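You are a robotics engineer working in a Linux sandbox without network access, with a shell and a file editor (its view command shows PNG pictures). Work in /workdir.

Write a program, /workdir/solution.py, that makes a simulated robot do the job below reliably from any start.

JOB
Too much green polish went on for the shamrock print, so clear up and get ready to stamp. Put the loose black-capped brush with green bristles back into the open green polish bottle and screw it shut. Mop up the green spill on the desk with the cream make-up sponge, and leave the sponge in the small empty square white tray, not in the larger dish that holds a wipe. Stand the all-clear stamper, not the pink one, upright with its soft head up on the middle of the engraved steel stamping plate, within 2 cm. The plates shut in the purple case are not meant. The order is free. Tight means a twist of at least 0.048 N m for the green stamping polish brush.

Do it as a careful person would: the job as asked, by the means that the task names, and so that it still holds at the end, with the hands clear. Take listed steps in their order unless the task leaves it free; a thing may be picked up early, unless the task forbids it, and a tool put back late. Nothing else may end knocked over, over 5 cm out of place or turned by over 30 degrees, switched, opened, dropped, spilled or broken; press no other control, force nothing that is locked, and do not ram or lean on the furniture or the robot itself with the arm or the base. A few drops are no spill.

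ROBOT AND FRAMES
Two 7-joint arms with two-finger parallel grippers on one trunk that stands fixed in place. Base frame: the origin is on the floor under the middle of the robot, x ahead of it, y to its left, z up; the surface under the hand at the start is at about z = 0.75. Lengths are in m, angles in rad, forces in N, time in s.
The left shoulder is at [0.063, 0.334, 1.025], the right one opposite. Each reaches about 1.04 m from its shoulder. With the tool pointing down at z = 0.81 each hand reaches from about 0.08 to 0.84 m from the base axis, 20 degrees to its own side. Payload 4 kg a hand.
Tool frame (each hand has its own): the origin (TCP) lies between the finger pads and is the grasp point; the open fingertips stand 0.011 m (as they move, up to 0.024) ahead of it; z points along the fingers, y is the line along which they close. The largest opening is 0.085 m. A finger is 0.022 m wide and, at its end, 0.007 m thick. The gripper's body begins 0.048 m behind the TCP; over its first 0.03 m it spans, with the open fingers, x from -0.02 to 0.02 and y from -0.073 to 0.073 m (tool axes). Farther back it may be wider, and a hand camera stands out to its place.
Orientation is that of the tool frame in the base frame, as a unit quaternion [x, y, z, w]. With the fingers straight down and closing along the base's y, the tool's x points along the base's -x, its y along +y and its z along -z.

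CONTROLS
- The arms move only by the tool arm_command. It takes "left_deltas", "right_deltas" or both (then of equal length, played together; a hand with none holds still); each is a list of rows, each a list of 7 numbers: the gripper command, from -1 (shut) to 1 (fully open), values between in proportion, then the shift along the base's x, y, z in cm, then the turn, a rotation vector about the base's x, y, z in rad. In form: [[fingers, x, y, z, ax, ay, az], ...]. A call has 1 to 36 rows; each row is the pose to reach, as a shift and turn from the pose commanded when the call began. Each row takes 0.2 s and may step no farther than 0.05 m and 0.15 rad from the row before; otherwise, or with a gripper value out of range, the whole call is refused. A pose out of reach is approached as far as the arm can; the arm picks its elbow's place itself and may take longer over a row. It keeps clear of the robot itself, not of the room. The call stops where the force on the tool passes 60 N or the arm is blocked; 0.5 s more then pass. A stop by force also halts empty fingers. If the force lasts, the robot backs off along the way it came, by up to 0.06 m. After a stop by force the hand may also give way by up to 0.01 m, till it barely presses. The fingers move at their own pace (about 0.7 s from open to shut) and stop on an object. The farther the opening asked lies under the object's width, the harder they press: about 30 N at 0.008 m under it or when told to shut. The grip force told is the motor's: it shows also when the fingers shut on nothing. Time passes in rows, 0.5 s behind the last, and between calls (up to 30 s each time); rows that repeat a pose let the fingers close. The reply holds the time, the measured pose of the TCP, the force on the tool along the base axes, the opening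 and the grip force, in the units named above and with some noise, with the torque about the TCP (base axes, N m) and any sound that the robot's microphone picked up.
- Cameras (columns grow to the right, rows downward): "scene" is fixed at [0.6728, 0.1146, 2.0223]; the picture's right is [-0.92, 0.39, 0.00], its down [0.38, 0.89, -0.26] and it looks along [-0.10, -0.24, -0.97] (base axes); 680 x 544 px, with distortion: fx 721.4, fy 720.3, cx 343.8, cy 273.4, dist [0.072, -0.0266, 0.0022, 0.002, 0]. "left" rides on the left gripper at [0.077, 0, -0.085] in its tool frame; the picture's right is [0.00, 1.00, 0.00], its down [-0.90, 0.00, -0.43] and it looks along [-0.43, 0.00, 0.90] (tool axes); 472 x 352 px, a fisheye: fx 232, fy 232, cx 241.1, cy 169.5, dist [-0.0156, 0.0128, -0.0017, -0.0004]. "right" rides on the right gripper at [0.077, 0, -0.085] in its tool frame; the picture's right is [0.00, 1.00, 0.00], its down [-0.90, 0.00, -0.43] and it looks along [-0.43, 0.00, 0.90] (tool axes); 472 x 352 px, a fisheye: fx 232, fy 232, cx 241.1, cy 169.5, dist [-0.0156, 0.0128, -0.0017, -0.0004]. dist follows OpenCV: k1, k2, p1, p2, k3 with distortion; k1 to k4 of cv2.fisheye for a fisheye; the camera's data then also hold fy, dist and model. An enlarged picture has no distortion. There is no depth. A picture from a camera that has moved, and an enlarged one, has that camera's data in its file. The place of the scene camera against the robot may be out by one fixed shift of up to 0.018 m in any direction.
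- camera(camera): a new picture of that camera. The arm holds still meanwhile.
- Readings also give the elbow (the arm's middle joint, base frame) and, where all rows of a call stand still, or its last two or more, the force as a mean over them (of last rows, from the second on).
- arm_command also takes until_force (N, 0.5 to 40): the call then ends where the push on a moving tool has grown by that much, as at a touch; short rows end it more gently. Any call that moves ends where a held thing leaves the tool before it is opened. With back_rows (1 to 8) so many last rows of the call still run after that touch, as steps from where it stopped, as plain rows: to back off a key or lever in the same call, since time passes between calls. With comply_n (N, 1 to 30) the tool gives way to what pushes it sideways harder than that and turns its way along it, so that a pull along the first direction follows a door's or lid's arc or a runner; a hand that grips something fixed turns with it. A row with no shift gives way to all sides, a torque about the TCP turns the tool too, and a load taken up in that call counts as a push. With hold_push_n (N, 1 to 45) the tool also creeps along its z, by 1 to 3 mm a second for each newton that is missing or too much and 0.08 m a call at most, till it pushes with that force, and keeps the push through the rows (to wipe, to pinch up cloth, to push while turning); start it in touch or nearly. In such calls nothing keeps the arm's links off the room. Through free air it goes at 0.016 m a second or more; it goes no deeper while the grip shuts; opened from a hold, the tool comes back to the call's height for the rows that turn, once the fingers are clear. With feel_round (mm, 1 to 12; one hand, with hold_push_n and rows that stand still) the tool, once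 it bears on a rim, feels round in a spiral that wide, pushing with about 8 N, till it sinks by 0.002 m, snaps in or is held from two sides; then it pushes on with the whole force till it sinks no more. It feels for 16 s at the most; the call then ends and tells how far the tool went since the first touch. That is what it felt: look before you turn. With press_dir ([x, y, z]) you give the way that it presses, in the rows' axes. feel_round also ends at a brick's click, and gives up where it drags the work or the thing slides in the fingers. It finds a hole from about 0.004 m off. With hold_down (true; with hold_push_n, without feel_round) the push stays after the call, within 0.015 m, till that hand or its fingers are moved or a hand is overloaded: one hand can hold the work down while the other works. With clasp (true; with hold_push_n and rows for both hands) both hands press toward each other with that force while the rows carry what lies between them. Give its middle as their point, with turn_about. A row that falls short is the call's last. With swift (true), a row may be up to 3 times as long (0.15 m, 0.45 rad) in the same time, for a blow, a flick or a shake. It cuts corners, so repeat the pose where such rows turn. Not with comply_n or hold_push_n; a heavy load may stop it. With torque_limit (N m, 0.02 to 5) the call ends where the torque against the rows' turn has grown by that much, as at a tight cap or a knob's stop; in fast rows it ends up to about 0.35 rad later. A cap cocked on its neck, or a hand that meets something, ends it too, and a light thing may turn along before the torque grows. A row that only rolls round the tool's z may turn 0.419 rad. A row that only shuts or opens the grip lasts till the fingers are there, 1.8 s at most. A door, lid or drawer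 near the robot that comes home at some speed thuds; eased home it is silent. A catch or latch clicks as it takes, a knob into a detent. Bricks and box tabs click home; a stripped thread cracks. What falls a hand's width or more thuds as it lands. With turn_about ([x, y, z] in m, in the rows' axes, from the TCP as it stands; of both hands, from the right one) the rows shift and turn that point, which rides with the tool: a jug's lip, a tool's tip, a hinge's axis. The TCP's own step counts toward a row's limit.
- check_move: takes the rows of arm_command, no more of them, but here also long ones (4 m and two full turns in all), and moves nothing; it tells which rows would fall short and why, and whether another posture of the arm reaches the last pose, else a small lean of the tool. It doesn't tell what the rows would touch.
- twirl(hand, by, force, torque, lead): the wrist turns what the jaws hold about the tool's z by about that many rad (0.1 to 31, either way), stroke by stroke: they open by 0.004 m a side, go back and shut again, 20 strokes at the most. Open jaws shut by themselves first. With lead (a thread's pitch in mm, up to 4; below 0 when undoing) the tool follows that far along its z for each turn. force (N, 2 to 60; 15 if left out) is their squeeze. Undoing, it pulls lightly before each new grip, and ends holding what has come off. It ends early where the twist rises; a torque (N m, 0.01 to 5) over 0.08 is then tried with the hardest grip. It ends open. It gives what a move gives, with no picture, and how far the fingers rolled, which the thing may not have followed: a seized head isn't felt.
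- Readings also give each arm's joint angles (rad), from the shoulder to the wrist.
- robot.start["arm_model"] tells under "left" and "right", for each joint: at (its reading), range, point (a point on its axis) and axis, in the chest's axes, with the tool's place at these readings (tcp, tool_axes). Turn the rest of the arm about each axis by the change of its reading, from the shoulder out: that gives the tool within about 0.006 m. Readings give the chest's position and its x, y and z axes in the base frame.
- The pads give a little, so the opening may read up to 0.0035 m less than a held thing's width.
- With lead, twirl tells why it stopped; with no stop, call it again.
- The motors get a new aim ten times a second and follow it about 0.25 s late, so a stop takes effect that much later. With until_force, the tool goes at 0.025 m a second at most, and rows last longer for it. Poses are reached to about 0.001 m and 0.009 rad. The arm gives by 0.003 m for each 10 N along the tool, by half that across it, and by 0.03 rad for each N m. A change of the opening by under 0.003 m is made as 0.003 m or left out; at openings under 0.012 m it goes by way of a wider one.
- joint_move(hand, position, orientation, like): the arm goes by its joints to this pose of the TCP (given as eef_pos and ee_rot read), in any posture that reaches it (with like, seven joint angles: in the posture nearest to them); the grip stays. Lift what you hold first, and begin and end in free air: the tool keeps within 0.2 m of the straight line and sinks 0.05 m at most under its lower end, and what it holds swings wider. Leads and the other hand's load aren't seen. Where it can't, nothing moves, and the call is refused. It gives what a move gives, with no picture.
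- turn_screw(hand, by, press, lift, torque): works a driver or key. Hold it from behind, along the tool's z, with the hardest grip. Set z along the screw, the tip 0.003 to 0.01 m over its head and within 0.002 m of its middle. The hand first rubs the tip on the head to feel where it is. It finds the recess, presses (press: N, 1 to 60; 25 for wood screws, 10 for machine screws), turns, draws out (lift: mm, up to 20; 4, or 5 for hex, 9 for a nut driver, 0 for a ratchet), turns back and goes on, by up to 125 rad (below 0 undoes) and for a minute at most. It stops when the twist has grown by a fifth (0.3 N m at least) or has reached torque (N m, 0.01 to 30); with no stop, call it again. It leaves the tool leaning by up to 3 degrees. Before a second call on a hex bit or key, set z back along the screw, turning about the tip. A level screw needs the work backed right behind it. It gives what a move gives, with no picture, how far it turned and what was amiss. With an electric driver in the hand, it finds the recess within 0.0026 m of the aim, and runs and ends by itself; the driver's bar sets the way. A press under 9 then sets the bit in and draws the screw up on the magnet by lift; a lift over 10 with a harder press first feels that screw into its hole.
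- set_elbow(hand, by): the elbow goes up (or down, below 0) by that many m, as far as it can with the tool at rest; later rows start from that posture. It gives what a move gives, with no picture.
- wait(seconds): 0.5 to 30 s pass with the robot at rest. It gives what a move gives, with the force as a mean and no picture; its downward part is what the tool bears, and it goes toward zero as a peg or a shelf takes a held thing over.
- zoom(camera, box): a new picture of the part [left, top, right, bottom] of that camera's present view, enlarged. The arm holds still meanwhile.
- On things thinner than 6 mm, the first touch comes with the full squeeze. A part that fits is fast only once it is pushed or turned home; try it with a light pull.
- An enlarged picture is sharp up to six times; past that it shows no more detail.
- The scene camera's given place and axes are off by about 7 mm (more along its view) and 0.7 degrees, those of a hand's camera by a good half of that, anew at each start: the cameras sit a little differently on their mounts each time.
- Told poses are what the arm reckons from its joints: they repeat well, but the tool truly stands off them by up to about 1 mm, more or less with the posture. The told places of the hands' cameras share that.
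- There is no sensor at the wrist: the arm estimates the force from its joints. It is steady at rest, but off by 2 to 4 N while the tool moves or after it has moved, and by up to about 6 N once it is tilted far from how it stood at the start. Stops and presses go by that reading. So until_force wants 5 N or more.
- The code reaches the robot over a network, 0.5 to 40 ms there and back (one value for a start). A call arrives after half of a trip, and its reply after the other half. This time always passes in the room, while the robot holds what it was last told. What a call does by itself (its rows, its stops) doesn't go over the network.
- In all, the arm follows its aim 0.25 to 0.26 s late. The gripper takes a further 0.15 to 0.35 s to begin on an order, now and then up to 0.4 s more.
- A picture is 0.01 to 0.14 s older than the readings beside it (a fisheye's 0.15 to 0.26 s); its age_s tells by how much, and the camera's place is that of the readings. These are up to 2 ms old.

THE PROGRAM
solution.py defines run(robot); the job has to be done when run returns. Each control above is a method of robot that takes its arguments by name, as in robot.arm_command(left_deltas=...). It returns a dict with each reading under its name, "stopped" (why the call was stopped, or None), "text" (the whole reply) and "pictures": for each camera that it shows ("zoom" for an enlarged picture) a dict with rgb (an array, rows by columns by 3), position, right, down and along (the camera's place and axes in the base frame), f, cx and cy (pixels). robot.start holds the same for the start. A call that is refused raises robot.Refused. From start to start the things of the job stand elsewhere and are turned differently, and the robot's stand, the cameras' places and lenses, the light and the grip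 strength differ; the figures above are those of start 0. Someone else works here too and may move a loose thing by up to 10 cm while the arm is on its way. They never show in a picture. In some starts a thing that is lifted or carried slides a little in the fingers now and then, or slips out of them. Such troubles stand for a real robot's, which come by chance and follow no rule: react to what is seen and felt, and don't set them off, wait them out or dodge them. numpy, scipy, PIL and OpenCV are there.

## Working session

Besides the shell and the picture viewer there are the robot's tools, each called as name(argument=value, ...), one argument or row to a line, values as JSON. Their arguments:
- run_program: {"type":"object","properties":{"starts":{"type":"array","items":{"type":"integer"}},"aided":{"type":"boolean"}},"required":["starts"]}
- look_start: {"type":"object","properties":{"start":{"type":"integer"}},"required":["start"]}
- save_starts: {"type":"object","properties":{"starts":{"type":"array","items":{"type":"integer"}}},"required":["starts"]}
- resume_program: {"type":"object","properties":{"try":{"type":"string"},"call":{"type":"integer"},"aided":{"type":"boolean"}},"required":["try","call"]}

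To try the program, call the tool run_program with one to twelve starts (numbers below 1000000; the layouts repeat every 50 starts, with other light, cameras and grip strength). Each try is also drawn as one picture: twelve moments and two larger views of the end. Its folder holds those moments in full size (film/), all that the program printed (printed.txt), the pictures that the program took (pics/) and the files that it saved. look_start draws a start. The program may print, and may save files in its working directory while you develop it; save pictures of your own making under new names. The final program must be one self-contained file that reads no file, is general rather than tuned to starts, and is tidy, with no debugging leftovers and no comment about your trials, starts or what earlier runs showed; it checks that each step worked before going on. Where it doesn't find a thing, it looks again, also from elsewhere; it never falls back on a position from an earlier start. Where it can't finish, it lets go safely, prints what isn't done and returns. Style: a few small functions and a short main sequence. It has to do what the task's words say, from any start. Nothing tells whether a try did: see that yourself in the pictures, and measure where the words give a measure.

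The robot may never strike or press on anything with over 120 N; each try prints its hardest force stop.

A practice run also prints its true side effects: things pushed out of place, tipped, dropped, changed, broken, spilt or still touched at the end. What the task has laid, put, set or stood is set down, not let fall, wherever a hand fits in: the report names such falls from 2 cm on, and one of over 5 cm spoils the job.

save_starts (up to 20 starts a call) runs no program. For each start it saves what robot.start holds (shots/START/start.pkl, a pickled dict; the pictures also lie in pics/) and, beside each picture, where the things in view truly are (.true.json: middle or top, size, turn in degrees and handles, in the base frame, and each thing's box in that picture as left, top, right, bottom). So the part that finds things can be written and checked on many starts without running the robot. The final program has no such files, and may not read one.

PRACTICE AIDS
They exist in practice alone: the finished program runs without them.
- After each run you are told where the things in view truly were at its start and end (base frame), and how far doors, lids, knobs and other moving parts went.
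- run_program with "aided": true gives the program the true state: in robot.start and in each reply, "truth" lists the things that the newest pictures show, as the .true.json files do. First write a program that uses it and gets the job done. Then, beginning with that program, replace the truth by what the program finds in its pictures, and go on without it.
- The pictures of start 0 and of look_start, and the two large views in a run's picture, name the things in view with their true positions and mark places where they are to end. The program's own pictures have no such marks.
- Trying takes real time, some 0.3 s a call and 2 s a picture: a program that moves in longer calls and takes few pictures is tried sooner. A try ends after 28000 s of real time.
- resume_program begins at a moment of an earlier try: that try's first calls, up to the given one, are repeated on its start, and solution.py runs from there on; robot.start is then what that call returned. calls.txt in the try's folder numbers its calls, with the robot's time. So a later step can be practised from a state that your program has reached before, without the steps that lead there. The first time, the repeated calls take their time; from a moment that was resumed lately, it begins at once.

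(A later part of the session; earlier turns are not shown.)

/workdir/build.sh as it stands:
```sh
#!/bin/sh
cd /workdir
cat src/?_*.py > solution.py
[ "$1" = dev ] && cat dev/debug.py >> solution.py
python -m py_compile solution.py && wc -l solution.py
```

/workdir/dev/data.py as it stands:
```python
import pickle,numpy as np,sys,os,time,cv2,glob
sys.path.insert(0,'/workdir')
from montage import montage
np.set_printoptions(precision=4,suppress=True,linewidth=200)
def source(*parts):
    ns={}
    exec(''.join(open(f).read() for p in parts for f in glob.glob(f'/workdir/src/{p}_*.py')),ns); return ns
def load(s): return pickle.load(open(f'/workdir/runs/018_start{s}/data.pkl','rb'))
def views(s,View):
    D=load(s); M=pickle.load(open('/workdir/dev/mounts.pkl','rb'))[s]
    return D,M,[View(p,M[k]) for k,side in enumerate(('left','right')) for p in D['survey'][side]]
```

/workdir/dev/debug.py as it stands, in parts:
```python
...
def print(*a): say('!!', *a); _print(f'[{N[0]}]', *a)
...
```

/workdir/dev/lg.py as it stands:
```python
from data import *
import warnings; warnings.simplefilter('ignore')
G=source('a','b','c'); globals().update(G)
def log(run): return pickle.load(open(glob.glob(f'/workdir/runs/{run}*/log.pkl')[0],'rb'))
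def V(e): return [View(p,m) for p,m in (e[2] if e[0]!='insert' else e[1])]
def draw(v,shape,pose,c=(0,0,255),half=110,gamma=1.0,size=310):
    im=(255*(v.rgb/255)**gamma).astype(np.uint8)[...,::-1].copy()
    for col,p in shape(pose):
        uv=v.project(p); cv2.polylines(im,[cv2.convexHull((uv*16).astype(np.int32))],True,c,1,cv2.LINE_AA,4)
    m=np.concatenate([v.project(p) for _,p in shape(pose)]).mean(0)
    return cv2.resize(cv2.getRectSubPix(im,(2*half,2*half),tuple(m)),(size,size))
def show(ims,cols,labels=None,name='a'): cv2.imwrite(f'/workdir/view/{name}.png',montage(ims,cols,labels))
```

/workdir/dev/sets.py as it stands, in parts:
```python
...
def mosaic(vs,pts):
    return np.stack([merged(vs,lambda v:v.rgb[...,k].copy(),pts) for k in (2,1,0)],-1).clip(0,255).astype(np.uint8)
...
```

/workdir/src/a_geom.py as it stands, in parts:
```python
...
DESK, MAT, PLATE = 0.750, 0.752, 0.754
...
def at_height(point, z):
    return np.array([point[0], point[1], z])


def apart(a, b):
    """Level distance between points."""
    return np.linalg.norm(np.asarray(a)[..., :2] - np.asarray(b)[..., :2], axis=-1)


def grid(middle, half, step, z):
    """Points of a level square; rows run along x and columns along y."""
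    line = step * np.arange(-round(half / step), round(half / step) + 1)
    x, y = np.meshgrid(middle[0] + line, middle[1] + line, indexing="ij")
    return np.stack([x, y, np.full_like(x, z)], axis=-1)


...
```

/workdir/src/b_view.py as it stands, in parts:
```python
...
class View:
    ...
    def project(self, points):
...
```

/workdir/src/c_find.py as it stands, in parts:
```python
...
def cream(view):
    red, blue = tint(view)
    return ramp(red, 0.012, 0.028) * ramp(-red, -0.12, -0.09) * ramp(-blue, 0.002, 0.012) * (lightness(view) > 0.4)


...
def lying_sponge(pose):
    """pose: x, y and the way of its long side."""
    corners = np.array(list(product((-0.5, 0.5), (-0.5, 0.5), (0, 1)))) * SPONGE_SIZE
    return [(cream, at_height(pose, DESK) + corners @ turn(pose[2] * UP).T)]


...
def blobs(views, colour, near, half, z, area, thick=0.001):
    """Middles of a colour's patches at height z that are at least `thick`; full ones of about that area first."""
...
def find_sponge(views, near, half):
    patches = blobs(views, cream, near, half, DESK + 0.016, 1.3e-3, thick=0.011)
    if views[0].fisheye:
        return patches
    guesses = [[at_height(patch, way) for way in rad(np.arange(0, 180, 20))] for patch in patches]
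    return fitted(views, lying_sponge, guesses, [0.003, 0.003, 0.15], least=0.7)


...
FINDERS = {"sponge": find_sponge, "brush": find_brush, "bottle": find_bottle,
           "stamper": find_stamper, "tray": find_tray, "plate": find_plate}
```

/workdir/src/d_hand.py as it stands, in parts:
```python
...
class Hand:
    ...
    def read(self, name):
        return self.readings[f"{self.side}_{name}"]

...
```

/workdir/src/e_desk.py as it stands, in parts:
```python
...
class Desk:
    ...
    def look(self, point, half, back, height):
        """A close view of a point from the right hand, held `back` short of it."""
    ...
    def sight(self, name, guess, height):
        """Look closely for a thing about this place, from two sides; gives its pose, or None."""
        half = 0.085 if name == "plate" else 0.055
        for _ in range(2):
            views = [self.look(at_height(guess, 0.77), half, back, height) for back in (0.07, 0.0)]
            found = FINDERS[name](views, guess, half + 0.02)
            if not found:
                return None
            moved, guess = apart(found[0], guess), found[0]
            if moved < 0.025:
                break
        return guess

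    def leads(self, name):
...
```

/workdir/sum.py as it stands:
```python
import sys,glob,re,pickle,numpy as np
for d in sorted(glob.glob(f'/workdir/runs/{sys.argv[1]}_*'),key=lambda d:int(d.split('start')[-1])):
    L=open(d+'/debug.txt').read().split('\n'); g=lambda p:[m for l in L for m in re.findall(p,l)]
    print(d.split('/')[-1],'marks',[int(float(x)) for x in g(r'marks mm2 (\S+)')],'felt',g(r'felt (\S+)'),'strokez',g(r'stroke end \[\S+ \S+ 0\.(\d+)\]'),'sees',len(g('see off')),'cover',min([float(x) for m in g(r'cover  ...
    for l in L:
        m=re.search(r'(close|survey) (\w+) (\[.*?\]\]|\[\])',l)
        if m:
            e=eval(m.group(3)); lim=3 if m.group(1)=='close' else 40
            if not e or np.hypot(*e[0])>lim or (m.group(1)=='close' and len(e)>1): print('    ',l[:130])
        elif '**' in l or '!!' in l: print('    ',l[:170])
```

View /workdir/view/a.png

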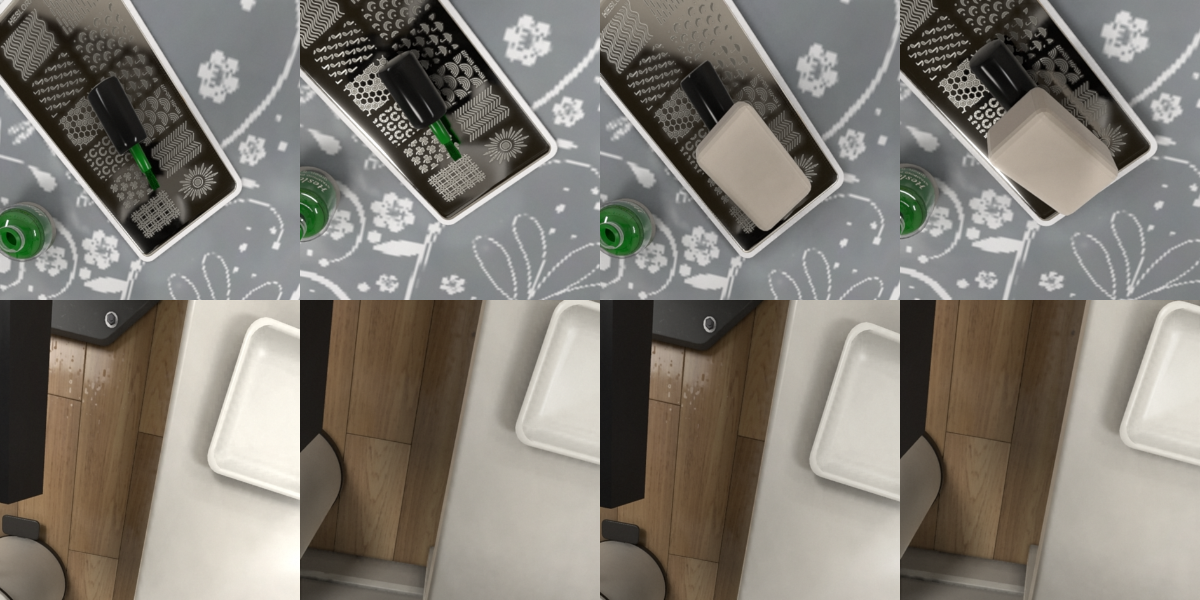

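```bash
cd /workdir/dev; cat > t31.py <<'E'
from lg import *
ims=[]
for e in log('029_start37'):
    if e[0]=='find' and e[-1] in (336,552):
        vs=V(e); r=find_sponge(vs,e[3],e[4]); print(r, blobs(vs, cream, e[3], e[4], DESK + 0.016, 1.3e-3, thick=0.011))
        for v in vs:
            im=v.rgb[...,::-1].astype(np.uint8).copy()
            for p in r: cv2.polylines(im,[cv2.convexHull(v.project(lying_sponge(p)[0][1]).astype(np.int32))],True,(0,0,255),2)
            ims.append(cv2.resize(im,(300,300))); ims.append(cv2.resize(cv2.cvtColor((cream(v)*255).astype(np.uint8),cv2.COLOR_GRAY2BGR),(300,300)))
show(ims,4)
E
python t31.py
```

```text
[array([ 0.162 , -0.49  ,  2.9438]), array([ 0.1666, -0.497 ,  1.3395])] [array([ 0.1839, -0.4912,  0.766 ]), array([ 0.1857, -0.4554,  0.766 ])]
[array([ 0.1585, -0.4905,  2.9446]), array([ 0.1586, -0.4905,  2.9354])] [array([ 0.181 , -0.4902,  0.766 ]), array([ 0.1832, -0.4544,  0.766 ])]
```

View /workdir/view/a.png

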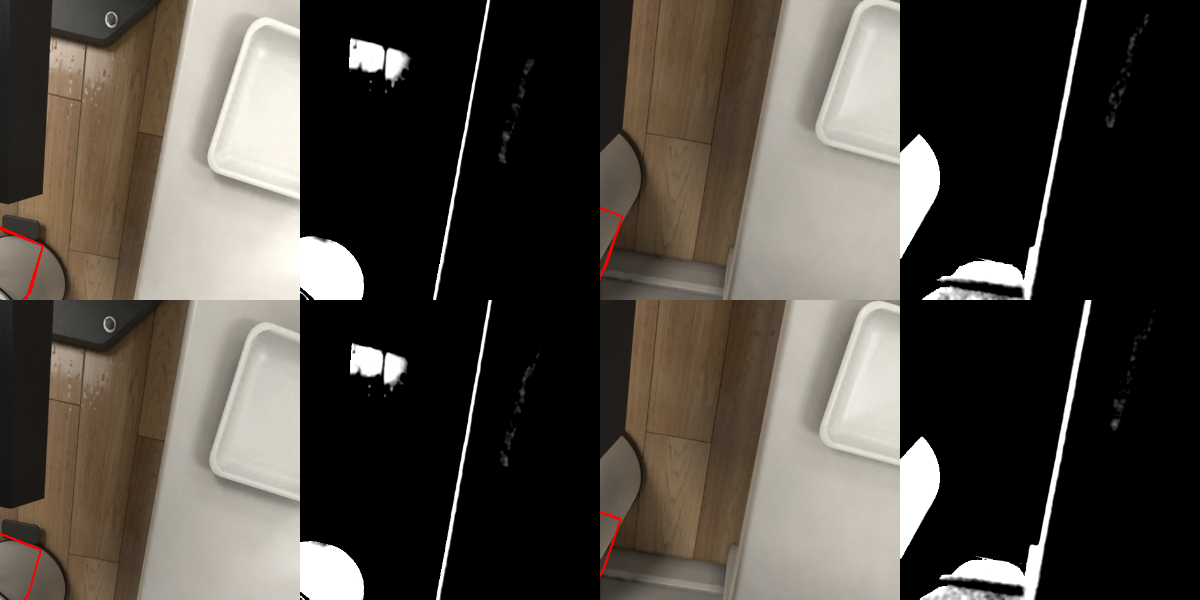

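```bash
cd /workdir; python - <<'E'
def sub(f,a,b):
    s=open(f).read(); assert s.count(a)==1,(f,a,s.count(a)); open(f,'w').write(s.replace(a,b))
sub('src/e_desk.py','''        for _ in range(2):
            views = [self.look(at_height(guess, 0.77), half, back, height) for back in (0.07, 0.0)]
            found = FINDERS[name](views, guess, half + 0.02)
            if not found:
                return None
            moved, guess = apart(found[0], guess), found[0]
            if moved < 0.025:
                break
        return guess
''','''        for _ in range(2):
            views = [self.look(at_height(guess, 0.77), half, back, height) for back in (0.07, 0.0)]
            found = FINDERS[name](views, guess, half + 0.02)
            if not found or apart(found[0], self.right.shoulder) > 1.0:
                break
            if apart(found[0], guess) < 0.025:
                return found[0]
            guess = found[0]
        return None
''')
E
./build.sh dev
```

```text
1137 solution.py
```

run_program(
  starts=[37,4,7,15,6,28],
  aided=true,
)

```text
start 37: the program ran to its end; ended at 1579 s after 899 calls; force stops 0; side effects: none; picture: runs/033_start37/film.png
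truly, at the start (base frame, m): stamping polish bottle middle [0.608, -0.132, 0.768], turned 88.0 degrees; make-up sponge middle [0.41, 0.09, 0.761]; bead tray middle [0.293, -0.398, 0.755], turned -95.0 degrees; nail stamper middle [0.712, -0.305, 0.777], turned -70.0 degrees; spring stamping plate middle [0.668, -0.167, 0.753], turned -128.0 degrees; thirty second key middle [0.585, -0.635, 0.829], slid to -0.0 (shut 0.0, open 0.002); emery board middle [0.588, -0.56, 0.752], turned 0.0 degrees; small glass cup middle [0.72, -0.425, 0.765], turned -90.0 degrees; nail curing lamp middle [0.61, -0.68, 0.789], turned -90.0 degrees; sixty second key middle [0.585, -0.725, 0.829], slid to -0.0 (shut 0.0, open 0.002); wipe dish middle [0.64, 0.135, 0.754], turned -86.0 degrees; lint-free wipe middle [0.645, 0.132, 0.755], its own corners [[0.609, 0.161, 0.755], [0.619, 0.102, 0.755], [0.68, 0.104, 0.755], [0.67, 0.163, 0.755]], 100% lying open; clean-up brush middle [0.765, -0.459, 0.754], turned -86.0 degrees; green stamping polish brush middle [0.661, -0.175, 0.762], turned 116.0 degrees; polish mixer switch middle [0.814, -0.476, 0.794], slid to 0.0 (shut 0.0, open 0.009); flowered table mat middle [0.655, -0.15, 0.751], turned -90.0 degrees
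truly, at the end (base frame, m): stamping polish bottle middle [0.616, -0.131, 0.768], turned -145.0 degrees; make-up sponge middle [0.41, 0.09, 0.761]; bead tray middle [0.293, -0.398, 0.755], turned -95.0 degrees; nail stamper middle [0.667, -0.166, 0.779], turned -73.0 degrees; spring stamping plate middle [0.668, -0.167, 0.753], turned -128.0 degrees; thirty second key middle [0.585, -0.635, 0.829], slid to -0.0 (shut 0.0, open 0.002); emery board middle [0.588, -0.56, 0.752], turned 0.0 degrees; plate case lid middle [0.65, 0.47, 0.782], turned to -0.0 degrees (shut 0.0, open 110.0); love stamping plate middle [0.648, 0.468, 0.758], turned -89.0 degrees; plate case middle [0.648, 0.47, 0.765], turned -90.0 degrees; winter stamping plate middle [0.65, 0.47, 0.755], turned -90.0 degrees; small hand towel middle [0.613, 0.288, 0.753], its own corners [[0.513, 0.391, 0.753], [0.507, 0.194, 0.753], [0.706, 0.188, 0.753], [0.712, 0.385, 0.753]], 100% lying open; sixty second key middle [0.585, -0.725, 0.829], slid to -0.0 (shut 0.0, open 0.002); purple stand practice nail middle [0.37, -0.77, 0.766], turned -90.0 degrees; nail curing lamp middle [0.61, -0.68, 0.789], turned -90.0 degrees
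truly, parts that move: thirty second key slides from 0 (shut) to 2 (open) mm: -0 at the start, -0 to -0 on the way, -0 at the end; sixty second key slides from 0 (shut) to 2 (open) mm: -0 at the start, -0 to -0 on the way, -0 at the end; polish mixer switch slides from 0 (shut) to 9 (open) mm: 0 at the start, 0 to 0 on the way, 0 at the end; plate case lid turns from 0 (shut) to 110 (open) degrees: -0 at the start, -0 to -0 on the way, -0 at the end; remover pump lid turns from 0 (shut) to 150 (open) degrees: 0.1 at the start, 0.1 to 0.1 on the way, 0.1 at the end; polish mixer cup slides from 0 (shut) to 3 (open) mm: -0 at the start, -0 to -0 on the way, -0 at the end
[168] mop_spill: the tray can't be found
[252] mop_spill: the tray can't be found
[341] mop_spill: the tray can't be found
[430] mop_spill: the tray can't be found
[658] mop_spill: the tray can't be found
[737] mop_spill: the tray can't be found
[811] mop_spill: the tray can't be found
[885] mop_spill: the tray can't be found
[899] Not done: mopping up and leaving the sponge in the tray (the tray can't be found).

start 4: the program ran to its end; ended at 649 s after 331 calls; force stops 0; side effects: none; picture: runs/033_start4/film.png
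truly, at the start (base frame, m): stamping polish bottle middle [0.614, -0.013, 0.768], turned 13.0 degrees; make-up sponge middle [0.46, 0.14, 0.761]; bead tray middle [0.323, -0.07, 0.755], turned 101.0 degrees; nail stamper middle [0.586, -0.109, 0.777], turned -10.0 degrees; spring stamping plate middle [0.718, -0.117, 0.753], turned -128.0 degrees; green stamping polish brush middle [0.711, -0.125, 0.762], turned 116.0 degrees; flowered table mat middle [0.705, -0.1, 0.751], turned -90.0 degrees; small glass cup middle [0.77, -0.375, 0.765], turned -90.0 degrees; wipe dish middle [0.69, 0.185, 0.754], turned -86.0 degrees; lint-free wipe middle [0.695, 0.182, 0.755], its own corners [[0.659, 0.211, 0.755], [0.669, 0.152, 0.755], [0.73, 0.154, 0.755], [0.72, 0.213, 0.755]], 100% lying open; emery board middle [0.638, -0.51, 0.752], turned 0.0 degrees; thirty second key middle [0.635, -0.585, 0.829], slid to -0.0 (shut 0.0, open 0.002); small hand towel middle [0.663, 0.338, 0.753], its own corners [[0.563, 0.441, 0.753], [0.557, 0.244, 0.753], [0.756, 0.238, 0.753], [0.762, 0.435, 0.753]], 100% lying open; remover pump lid middle [0.807, 0.19, 0.849], turned to 0.1 degrees (shut 0.0, open 150.0)
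truly, at the end (base frame, m): stamping polish bottle middle [0.624, -0.012, 0.768], turned 166.0 degrees; make-up sponge middle [0.323, -0.07, 0.765]; bead tray middle [0.323, -0.07, 0.755], turned 101.0 degrees; nail stamper middle [0.717, -0.117, 0.779], turned -9.0 degrees; spring stamping plate middle [0.718, -0.117, 0.753], turned -128.0 degrees; thirty second key middle [0.635, -0.585, 0.829], slid to -0.0 (shut 0.0, open 0.002); purple stand practice nail middle [0.42, -0.72, 0.766], turned -90.0 degrees; emery board middle [0.638, -0.51, 0.752], turned 0.0 degrees; gold stand practice nail middle [0.5, -0.72, 0.766], turned -90.0 degrees; sixty second key middle [0.635, -0.675, 0.829], slid to -0.0 (shut 0.0, open 0.002); small hand towel middle [0.663, 0.338, 0.753], its own corners [[0.563, 0.441, 0.753], [0.557, 0.244, 0.753], [0.756, 0.238, 0.753], [0.762, 0.435, 0.753]], 100% lying open
truly, parts that move: thirty second key slides from 0 (shut) to 2 (open) mm: -0 at the start, -0 to -0 on the way, -0 at the end; remover pump lid turns from 0 (shut) to 150 (open) degrees: 0.1 at the start, 0.1 to 0.1 on the way, 0.1 at the end; plate case lid turns from 0 (shut) to 110 (open) degrees: -0 at the start, -0 to -0 on the way, -0 at the end; sixty second key slides from 0 (shut) to 2 (open) mm: -0 at the start, -0 to -0 on the way, -0 at the end; polish mixer switch slides from 0 (shut) to 9 (open) mm: 0 at the start, 0 to 0 on the way, 0 at the end; polish mixer cup slides from 0 (shut) to 3 (open) mm: -0 at the start, -0 to -0 on the way, -0 at the end

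start 7: the program ran to its end; ended at 638 s after 337 calls; force stops 0; side effects: none; picture: runs/033_start7/film.png
truly, at the start (base frame, m): stamping polish bottle middle [0.59, -0.204, 0.768], turned -61.0 degrees; make-up sponge middle [0.46, 0.19, 0.761]; bead tray middle [0.36, -0.387, 0.755], turned -168.0 degrees; nail stamper middle [0.618, -0.142, 0.777], turned -91.0 degrees; spring stamping plate middle [0.718, -0.067, 0.753], turned -128.0 degrees; emery board middle [0.638, -0.46, 0.752], turned 0.0 degrees; thirty second key middle [0.635, -0.535, 0.829], slid to -0.0 (shut 0.0, open 0.002); small glass cup middle [0.77, -0.325, 0.765], turned -90.0 degrees; green stamping polish brush middle [0.711, -0.075, 0.762], turned 116.0 degrees; flowered table mat middle [0.705, -0.05, 0.751], turned -90.0 degrees; wipe dish middle [0.69, 0.235, 0.754], turned -86.0 degrees; lint-free wipe middle [0.695, 0.232, 0.755], its own corners [[0.659, 0.261, 0.755], [0.669, 0.202, 0.755], [0.73, 0.204, 0.755], [0.72, 0.263, 0.755]], 100% lying open; clean-up brush middle [0.815, -0.359, 0.754], turned -86.0 degrees; nail curing lamp middle [0.66, -0.58, 0.789], turned -90.0 degrees; scraper card middle [0.755, 0.098, 0.752], turned -12.0 degrees; sixty second key middle [0.635, -0.625, 0.829], slid to -0.0 (shut 0.0, open 0.002)
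truly, at the end (base frame, m): stamping polish bottle middle [0.595, -0.204, 0.768], turned 78.0 degrees; make-up sponge middle [0.359, -0.387, 0.765]; bead tray middle [0.36, -0.387, 0.755], turned -168.0 degrees; nail stamper middle [0.718, -0.066, 0.779], turned -91.0 degrees; spring stamping plate middle [0.718, -0.066, 0.753], turned -128.0 degrees; purple stand practice nail middle [0.42, -0.67, 0.766], turned -90.0 degrees; thirty second key middle [0.635, -0.535, 0.829], slid to -0.0 (shut 0.0, open 0.002); gold stand practice nail middle [0.5, -0.67, 0.766], turned -90.0 degrees; sixty second key middle [0.635, -0.625, 0.829], slid to -0.0 (shut 0.0, open 0.002); blue stand practice nail middle [0.42, -0.73, 0.766], turned -90.0 degrees; emery board middle [0.638, -0.46, 0.752], turned 0.0 degrees; green stamping polish brush middle [0.595, -0.204, 0.78], turned 179.0 degrees; nail curing lamp middle [0.66, -0.58, 0.789], turned -90.0 degrees; small hand towel middle [0.663, 0.388, 0.753], its own corners [[0.563, 0.491, 0.753], [0.557, 0.294, 0.753], [0.756, 0.288, 0.753], [0.762, 0.485, 0.753]], 100% lying open; silver stand practice nail middle [0.5, -0.73, 0.766], turned -90.0 degrees
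truly, parts that move: thirty second key slides from 0 (shut) to 2 (open) mm: -0 at the start, -0 to -0 on the way, -0 at the end; sixty second key slides from 0 (shut) to 2 (open) mm: -0 at the start, -0 to -0 on the way, -0 at the end; remover pump lid turns from 0 (shut) to 150 (open) degrees: 0.1 at the start, 0.1 to 0.1 on the way, 0.1 at the end; polish mixer switch slides from 0 (shut) to 9 (open) mm: 0 at the start, 0 to 0 on the way, 0 at the end; polish mixer cup slides from 0 (shut) to 3 (open) mm: -0 at the start, -0 to -0 on the way, -0 at the end; plate case lid turns from 0 (shut) to 110 (open) degrees: -0 at the start, -0 to -0 on the way, -0 at the end

start 15: the program ran to its end; ended at 636 s after 347 calls; force stops 0; side effects: none; picture: runs/033_start15/film.png
truly, at the start (base frame, m): stamping polish bottle middle [0.596, -0.028, 0.768], turned -54.0 degrees; make-up sponge middle [0.46, 0.09, 0.761]; bead tray middle [0.375, -0.381, 0.755], turned -60.0 degrees; nail stamper middle [0.822, -0.259, 0.777], turned 11.0 degrees; spring stamping plate middle [0.718, -0.167, 0.753], turned -128.0 degrees; wipe dish middle [0.69, 0.135, 0.754], turned -86.0 degrees; lint-free wipe middle [0.695, 0.132, 0.755], its own corners [[0.659, 0.161, 0.755], [0.669, 0.102, 0.755], [0.73, 0.104, 0.755], [0.72, 0.163, 0.755]], 100% lying open; thirty second key middle [0.635, -0.635, 0.829], slid to -0.0 (shut 0.0, open 0.002); small hand towel middle [0.663, 0.288, 0.753], its own corners [[0.563, 0.391, 0.753], [0.557, 0.194, 0.753], [0.756, 0.188, 0.753], [0.762, 0.385, 0.753]], 100% lying open; emery board middle [0.638, -0.56, 0.752], turned 0.0 degrees; remover pump lid middle [0.807, 0.14, 0.849], turned to 0.1 degrees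 (shut 0.0, open 150.0); small glass cup middle [0.77, -0.425, 0.765], turned -90.0 degrees; green stamping polish brush middle [0.711, -0.175, 0.762], turned 116.0 degrees; scraper card middle [0.755, -0.002, 0.752], turned -12.0 degrees; flowered table mat middle [0.705, -0.15, 0.751], turned -90.0 degrees; remover pump bottle middle [0.811, 0.14, 0.8], turned -90.0 degrees
truly, at the end (base frame, m): stamping polish bottle middle [0.602, -0.026, 0.768], turned 82.0 degrees; make-up sponge middle [0.374, -0.382, 0.765]; bead tray middle [0.375, -0.381, 0.755], turned -60.0 degrees; nail stamper middle [0.719, -0.167, 0.779], turned 13.0 degrees; spring stamping plate middle [0.718, -0.166, 0.753], turned -128.0 degrees; thirty second key middle [0.635, -0.635, 0.829], slid to -0.0 (shut 0.0, open 0.002); emery board middle [0.638, -0.56, 0.752], turned 0.0 degrees; purple stand practice nail middle [0.42, -0.77, 0.766], turned -90.0 degrees
truly, parts that move: thirty second key slides from 0 (shut) to 2 (open) mm: -0 at the start, -0 to -0 on the way, -0 at the end; remover pump lid turns from 0 (shut) to 150 (open) degrees: 0.1 at the start, 0.1 to 0.1 on the way, 0.1 at the end; plate case lid turns from 0 (shut) to 110 (open) degrees: -0 at the start, -0 to -0 on the way, -0 at the end; sixty second key slides from 0 (shut) to 2 (open) mm: -0 at the start, -0 to -0 on the way, -0 at the end; polish mixer switch slides from 0 (shut) to 9 (open) mm: 0 at the start, 0 to 0 on the way, 0 at the end; polish mixer cup slides from 0 (shut) to 3 (open) mm: -0 at the start, -0 to -0 on the way, -0 at the end

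start 6: the program ran to its end; ended at 714 s after 366 calls; force stops 0; side effects: none; picture: runs/033_start6/film.png
truly, at the start (base frame, m): stamping polish bottle middle [0.781, -0.147, 0.768], turned 49.0 degrees; make-up sponge middle [0.46, 0.14, 0.761]; bead tray middle [0.327, -0.3, 0.755], turned 31.0 degrees; nail stamper middle [0.668, -0.25, 0.777], turned -156.0 degrees; spring stamping plate middle [0.718, -0.117, 0.753], turned -128.0 degrees; thirty second key middle [0.635, -0.585, 0.829], slid to -0.0 (shut 0.0, open 0.002); wipe dish middle [0.69, 0.185, 0.754], turned -86.0 degrees; lint-free wipe middle [0.695, 0.182, 0.755], its own corners [[0.659, 0.211, 0.755], [0.669, 0.152, 0.755], [0.73, 0.154, 0.755], [0.72, 0.213, 0.755]], 100% lying open; emery board middle [0.638, -0.51, 0.752], turned 0.0 degrees; remover pump lid middle [0.807, 0.19, 0.849], turned to 0.1 degrees (shut 0.0, open 150.0); small hand towel middle [0.663, 0.338, 0.753], its own corners [[0.563, 0.441, 0.753], [0.557, 0.244, 0.753], [0.756, 0.238, 0.753], [0.762, 0.435, 0.753]], 100% lying open; nail curing lamp middle [0.66, -0.63, 0.789], turned -90.0 degrees; scraper card middle [0.755, 0.048, 0.752], turned -12.0 degrees; small glass cup middle [0.77, -0.375, 0.765], turned -90.0 degrees; remover pump bottle middle [0.811, 0.19, 0.8], turned -90.0 degrees; sixty second key middle [0.635, -0.675, 0.829], slid to -0.0 (shut 0.0, open 0.002)
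truly, at the end (base frame, m): stamping polish bottle middle [0.783, -0.148, 0.768], turned -166.0 degrees; make-up sponge middle [0.328, -0.301, 0.765]; bead tray middle [0.327, -0.3, 0.755], turned 31.0 degrees; nail stamper middle [0.718, -0.117, 0.779], turned -156.0 degrees; spring stamping plate middle [0.718, -0.117, 0.753], turned -128.0 degrees; thirty second key middle [0.635, -0.585, 0.829], slid to -0.0 (shut 0.0, open 0.002); purple stand practice nail middle [0.42, -0.72, 0.766], turned -90.0 degrees; emery board middle [0.638, -0.51, 0.752], turned 0.0 degrees; gold stand practice nail middle [0.5, -0.72, 0.766], turned -90.0 degrees; sixty second key middle [0.635, -0.675, 0.829], slid to -0.0 (shut 0.0, open 0.002)
truly, parts that move: thirty second key slides from 0 (shut) to 2 (open) mm: -0 at the start, -0 to -0 on the way, -0 at the end; remover pump lid turns from 0 (shut) to 150 (open) degrees: 0.1 at the start, 0.1 to 0.1 on the way, 0.1 at the end; sixty second key slides from 0 (shut) to 2 (open) mm: -0 at the start, -0 to -0 on the way, -0 at the end; polish mixer switch slides from 0 (shut) to 9 (open) mm: 0 at the start, 0 to 0 on the way, 0 at the end; polish mixer cup slides from 0 (shut) to 3 (open) mm: -0 at the start, -0 to -0 on the way, -0 at the end
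[181] close_bottle: the fingers missed the cap

start 28: the program ran to its end; ended at 976 s after 532 calls; force stops 0; side effects: none; picture: runs/033_start28/film.png
truly, at the start (base frame, m): stamping polish bottle middle [0.865, -0.109, 0.768], turned -128.0 degrees; make-up sponge middle [0.51, 0.19, 0.761]; bead tray middle [0.449, -0.232, 0.755], turned -124.0 degrees; nail stamper middle [0.655, -0.12, 0.777], turned -36.0 degrees; spring stamping plate middle [0.768, -0.067, 0.753], turned -128.0 degrees; thirty second key middle [0.685, -0.535, 0.829], slid to -0.0 (shut 0.0, open 0.002); green stamping polish brush middle [0.761, -0.075, 0.762], turned 116.0 degrees; emery board middle [0.688, -0.46, 0.752], turned 0.0 degrees; flowered table mat middle [0.755, -0.05, 0.751], turned -90.0 degrees; wipe dish middle [0.74, 0.235, 0.754], turned -86.0 degrees; lint-free wipe middle [0.745, 0.232, 0.755], its own corners [[0.709, 0.261, 0.755], [0.719, 0.202, 0.755], [0.78, 0.204, 0.755], [0.77, 0.263, 0.755]], 100% lying open
truly, at the end (base frame, m): stamping polish bottle middle [0.865, -0.109, 0.768], turned -128.0 degrees; make-up sponge middle [0.45, -0.23, 0.765]; bead tray middle [0.449, -0.232, 0.755], turned -124.0 degrees; nail stamper middle [0.768, -0.066, 0.779], turned -41.0 degrees; spring stamping plate middle [0.768, -0.067, 0.753], turned -128.0 degrees; purple stand practice nail middle [0.47, -0.67, 0.766], turned -90.0 degrees; thirty second key middle [0.685, -0.535, 0.829], slid to -0.0 (shut 0.0, open 0.002); gold stand practice nail middle [0.55, -0.67, 0.766], turned -90.0 degrees; blue stand practice nail middle [0.47, -0.73, 0.766], turned -90.0 degrees; sixty second key middle [0.685, -0.625, 0.829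], slid to -0.0 (shut 0.0, open 0.002)
truly, parts that move: thirty second key slides from 0 (shut) to 2 (open) mm: -0 at the start, -0 to -0 on the way, -0 at the end; sixty second key slides from 0 (shut) to 2 (open) mm: -0 at the start, -0 to -0 on the way, -0 at the end; remover pump lid turns from 0 (shut) to 150 (open) degrees: 0.1 at the start, 0.1 to 0.1 on the way, 0.1 at the end; polish mixer switch slides from 0 (shut) to 9 (open) mm: 0 at the start, 0 to 0 on the way, 0 at the end; polish mixer cup slides from 0 (shut) to 3 (open) mm: -0 at the start, -0 to -0 on the way, -0 at the end
[184] close_bottle: stopped in row 5 (right hand): the held thing left the tool; the commanded pose is now the measured one
[278] close_bottle: the brush can't be seen in the fingers
[311] close_bottle: the brush can't be seen in the fingers
[344] close_bottle: the brush can't be seen in the fingers
[414] close_bottle: the brush can't be seen in the fingers
[447] close_bottle: the brush can't be seen in the fingers
[480] close_bottle: the brush can't be seen in the fingers
[513] close_bottle: the brush can't be seen in the fingers
[532] Not done: shutting the polish (the brush can't be seen in the fingers).
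```

```bash
cd /workdir; python sum.py 033 | cut -c1-200 | awk '/^033/{n=0} n++<22'
```

```text
033_start4 marks [1663, 107, 6, 0, 0] felt ['56.3', '54.6', '52.9', '52.5'] strokez ['8089', '8103', '8094', '8096'] sees 2 cover 0.72 takes sp0 br0 br55 bo0 bo0 bo0 st0 grip ['22.8']
033_start6 marks [1676, 178, 0, 0] felt ['55.6', '53.9', '52.1', '51.9'] strokez ['8076', '8103', '8102', '809'] sees 2 cover 0.75 takes sp0 bo5 br0 br55 bo0 bo0 bo0 bo5 st0 grip ['32.9']
     [158] close sponge [[-2.7, -1.7]]  0.7s
     [181] !! close_bottle: the fingers missed the cap
033_start7 marks [1633, 321, 40, 0, 0] felt ['55.9', '53.9', '52.4', '52.1'] strokez ['8071', '8104', '8106', '8088'] sees 2 cover 0.75 takes sp0 br0 br55 bo0 bo0 bo0 st0 grip ['22.5']
033_start15 marks [1679, 198, 32, 8, 0, 0] felt ['55.3', '53.6', '51.6', '51.5'] strokez ['8106', '8088', '8108'] sees 2 cover 0.74 takes sp0 br0 br55 bo0 bo0 bo0 st10 grip ['30.6']
     [333] close sponge [[-3.2, -0.6]]  0.5s
033_start28 marks [1736, 212, 0, 0] felt [] strokez [] sees 0 cover 0 takes sp0 br10 br55 br0 br55 br55 br55 st10 br55 br55 br55 br55 grip ['29.6']
     [184] ** arm_command stopped in row 5 (right hand): the held thing left the tool; the commanded pose is now the measured one [] [0.699, -0.0489, 0.8641]
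     [184] !! close_bottle: stopped in row 5 (right hand): the held thing left the tool; the commanded pose is now the measured one
     [196] close brush []  0.0s
     [278] !! close_bottle: the brush can't be seen in the fingers
     [311] !! close_bottle: the brush can't be seen in the fingers
     [344] !! close_bottle: the brush can't be seen in the fingers
     [414] !! close_bottle: the brush can't be seen in the fingers
     [447] !! close_bottle: the brush can't be seen in the fingers
     [480] !! close_bottle: the brush can't be seen in the fingers
     [513] !! close_bottle: the brush can't be seen in the fingers
     [532] !! Not done: shutting the polish (the brush can't be seen in the fingers).
033_start37 marks [] felt ['55.5', '53.8', '52.2', '52.2'] strokez ['8105', '8101', '8098'] sees 2 cover 0.78 takes br0 br55 bo0 bo0 bo0 st0 grip ['23.0']
     [86] survey tray [[602.2, 145.6], [419.8, 193.6], [248.2, 401.2]]  12.0s
     [91] close tray []  1.7s
     [96] close tray []  1.7s
     [101] close tray []  1.7s
     [106] close tray []  1.7s
     [152] survey tray [[602.2, 145.6], [419.8, 193.6], [315.4, 86.8]]  14.4s
     [157] close tray []  1.6s
     [162] close tray []  1.6s
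     [167] close tray []  1.8s
     [168] !! mop_spill: the tray can't be found
     [170] survey tray [[602.2, 145.6], [419.8, 193.6], [315.4, 86.8]]  14.1s
     [175] close tray []  1.6s
     [180] close tray []  1.8s
     [185] close tray []  1.6s
     [231] survey tray [[602.2, 145.6], [419.8, 193.6], [315.4, 86.8]]  14.3s
     [236] close tray []  1.5s
     [241] close tray []  1.6s
     [246] close tray []  1.4s
     [251] close tray []  1.4s
     [252] !! mop_spill: the tray can't be found
     [254] survey tray [[602.2, 145.6], [419.8, 193.6], [315.4, 86.8]]  12.1s
```

```bash
cd /workdir; grep -E "brush|TRUTH" runs/033_start28/debug.txt | cut -c1-200 | head -30; cd dev; cat > t32.py <<'E'
from lg import *
ims=[]
for e in log('033_start28'):
    if e[0]=='insert' and e[-1]<320:
        print(e[-1],e[2],e[3],e[5]['brush']['centre'],e[5]['brush'].get('tilt'))
        for v in V(e): ims.append(cv2.resize(v.rgb[...,::-1].astype(np.uint8),(300,300)))
    if e[0]=='find' and e[1]=='brush' and 180<e[-1]<300 and len(ims)<12:
        print(e[-1],e[5],e[6]['brush']['centre'],e[6]['brush']['yaw'])
        for v in V(e)[:1]: ims.append(cv2.resize(v.rgb[...,::-1].astype(np.uint8),(300,300)))
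show(ims,4)
E
python t32.py
```

```text
[77] survey brush [[-6.8, -7.1]]  4.1s
[82] close brush [[1.3, 0.3]]  1.4s
[86] close brush [[0.9, -0.5]]  1.4s
[161] close brush [[0.0, -0.6]]  1.3s
[167] take brush [ 0.7659 -0.0708  0.7814] heading -135 lean 10 0.0151 29.6 [ 0.3  1.2 -0.2  0.6  0.1  1.2 -2.7]
[177] close brush [[0.3, -0.4]]  1.2s
[182] take brush [ 0.6637 -0.0315  0.7765] heading -30 lean 55 0.0151 29.4 [ 1.   1.1  0.3  1.4  1.1  0.8 -2.3]
[196] close brush []  0.0s
[242] survey brush [[13.7, 0.7]]  3.4s
[247] close brush [[0.0, -0.0]]  0.9s
[251] close brush [[-0.5, -0.3]]  0.8s
[256] take brush [ 0.7256 -0.0727  0.7795] heading -9 lean 0 0.0157 30.0 [ 0.4  1.3 -0.1  0.5  0.1  1.4 -0.6]
[266] close brush [[-0.3, -0.8]]  1.1s
[271] take brush [ 0.6849 -0.0182  0.7765] heading -29 lean 55 0.0151 29.0 [ 1.2  1.3  0.7  1.3  0.5  0.6 -1.9]
[278] !! close_bottle: the brush can't be seen in the fingers
[295] close brush [[0.2, -0.2]]  1.1s
[299] close brush [[0.6, -0.8]]  0.9s
[304] take brush [ 0.686  -0.018   0.7765] heading -30 lean 55 0.0157 29.6 [ 1.3  1.4  1.1  1.3 -0.2  0.6 -1.4]
[311] !! close_bottle: the brush can't be seen in the fingers
[328] close brush [[0.1, 0.6]]  1.3s
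[332] close brush [[0.3, 0.2]]  1.3s
[337] take brush [ 0.6878 -0.019   0.7765] heading -30 lean 55 0.0151 29.5 [ 1.4  1.6  1.4  1.3 -0.7  0.7 -1.1]
[344] !! close_bottle: the brush can't be seen in the fingers
[398] close brush [[0.5, 0.0]]  0.8s
[402] close brush [[0.6, 0.3]]  0.8s
[407] take brush [ 0.6911 -0.0207  0.7765] heading -30 lean 55 0.0151 30.0 [ 1.4  1.6  1.5  1.2 -0.9  0.8 -1. ]
[414] !! close_bottle: the brush can't be seen in the fingers
[431] close brush [[-0.0, 0.4]]  1.1s
[435] close brush [[-0.4, 0.3]]  1.1s
[440] take brush [ 0.6911 -0.0208  0.7765] heading -30 lean 55 0.0151 29.8 [ 1.4  1.6  1.5  1.3 -0.9  0.8 -1. ]
196 [] [0.736, -0.074, 0.764] -100.0
247 [array([ 0.736 , -0.074 ,  6.1314])] [0.736, -0.074, 0.764] -100.0
251 [array([ 0.7355, -0.0743,  6.1213])] [0.736, -0.074, 0.764] -100.0
266 [array([ 0.7077, -0.0308,  5.7793])] [0.708, -0.03, 0.759] -118.0
278 [(array([ 0.8651, -0.1078,  0.7479]), np.float32(0.83490735)), (array([ 0.865 , -0.1083,  0.8155, -0.0484,  0.0118]), np.float32(0.48658928))] [ 0.852  -0.1203  0.8645] [0.865, -0.109, 0.839] 0
295 [array([ 0.7082, -0.0302,  5.7656])] [0.708, -0.03, 0.759] -119.0
299 [array([ 0.7086, -0.0308,  5.7683])] [0.708, -0.03, 0.759] -119.0
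311 [(array([ 0.8651, -0.1078,  0.7485]), np.float32(0.83721817)), (array([ 0.8645, -0.1083,  0.8136, -0.0034, -0.0038]), np.float32(0.47530076))] [ 0.8519 -0.1207  0.8643] [0.865, -0.109, 0.837] 0
```

View /workdir/view/a.png

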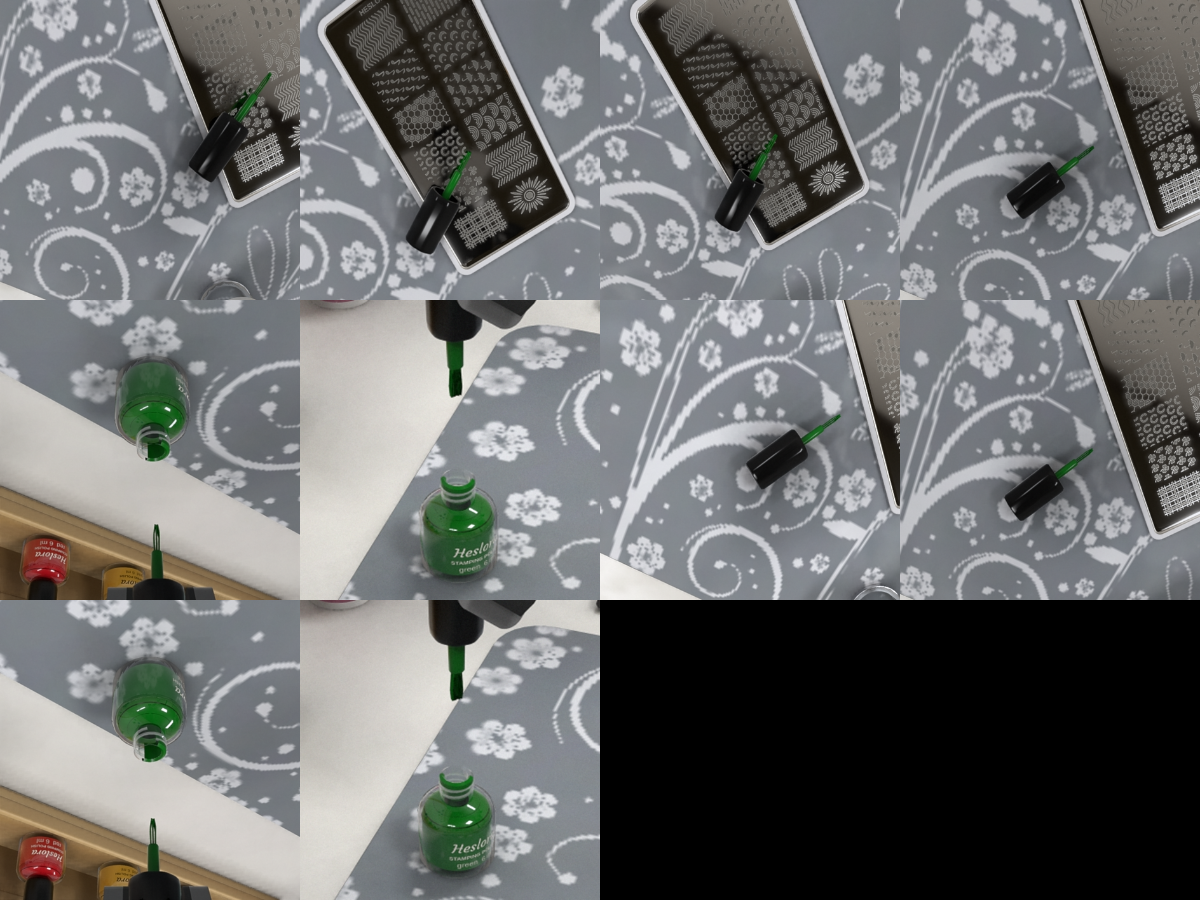

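```bash
cd /workdir; grep -E "bottle" runs/033_start6/debug.txt | cut -c1-160 | head -9; cd dev; cat > t33.py <<'E'
from sets import *
ims=[]
for e in log('033_start6'):
    if e[0]=='find' and e[1]=='bottle' and e[-1]<182 and len(ims)<8:
        vs=V(e); print(e[-1],e[5],e[6]['bottle']['centre'])
        p=e[5][0]
        for v in vs: ims.append(draw(v,capped_bottle,p if p[2] else np.r_[p[:2],0.056,0,0],half=170,size=300))
e=[e for e in log('033_start37') if e[0]=='survey'][0]; vs=V(e)
ims.append(cv2.resize(mosaic(vs,grid([0.293,-0.398],0.1,0.0007,DESK+0.011)),(300,300)))
for k in (10,11,12): ims.append(cv2.resize(mosaic(vs[k:k+1],grid([0.293,-0.398],0.1,0.0007,DESK+0.011)),(300,300)))
show(ims,4)
E
python t33.py
```

```text
[68] survey bottle [[-1.3, -0.7], [-313.0, 141.5], [-79.7, 12.8]] (770.0, [0.754, 0.769], 67.0) 4.6s
[73] close bottle [[0.1, -1.0]] (52.5, [0.754, 0.769], 67.0) 2.3s
[77] close bottle [[-1.4, -0.9]]  3.3s
[162] close bottle [[-0.1, -0.5]] (35.2, [0.754, 0.769], 67.0) 3.5s
[167] take bottle [ 0.78   -0.1478  0.782 ] heading 15 lean 5 0.0272 32.9 [ 0.2  1.3 -0.4  0.4  0.4  1.3 -0.1]
[177] close bottle [[-0.8, -0.2]]  2.9s
[181] !! close_bottle: the fingers missed the cap
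[188] close bottle [[-0.1, -0.8]]  2.3s
[235] close bottle [[-0.3, -0.6]] (57.4, [0.76, 0.808], 108.0) 1.0s
73 [array([ 0.7811, -0.148 ,  0.0525, -0.0499,  0.0269])] [0.781, -0.147, 0.768]
77 [array([ 0.7796, -0.1479,  0.    ,  0.    ,  0.    ])] [0.781, -0.147, 0.768]
162 [array([ 0.7809, -0.1475,  0.0352, -0.0522,  0.0234])] [0.781, -0.147, 0.768]
177 [array([ 0.7212, -0.2082,  0.    ,  0.    ,  0.    ])] [0.722, -0.208, 0.768]
```

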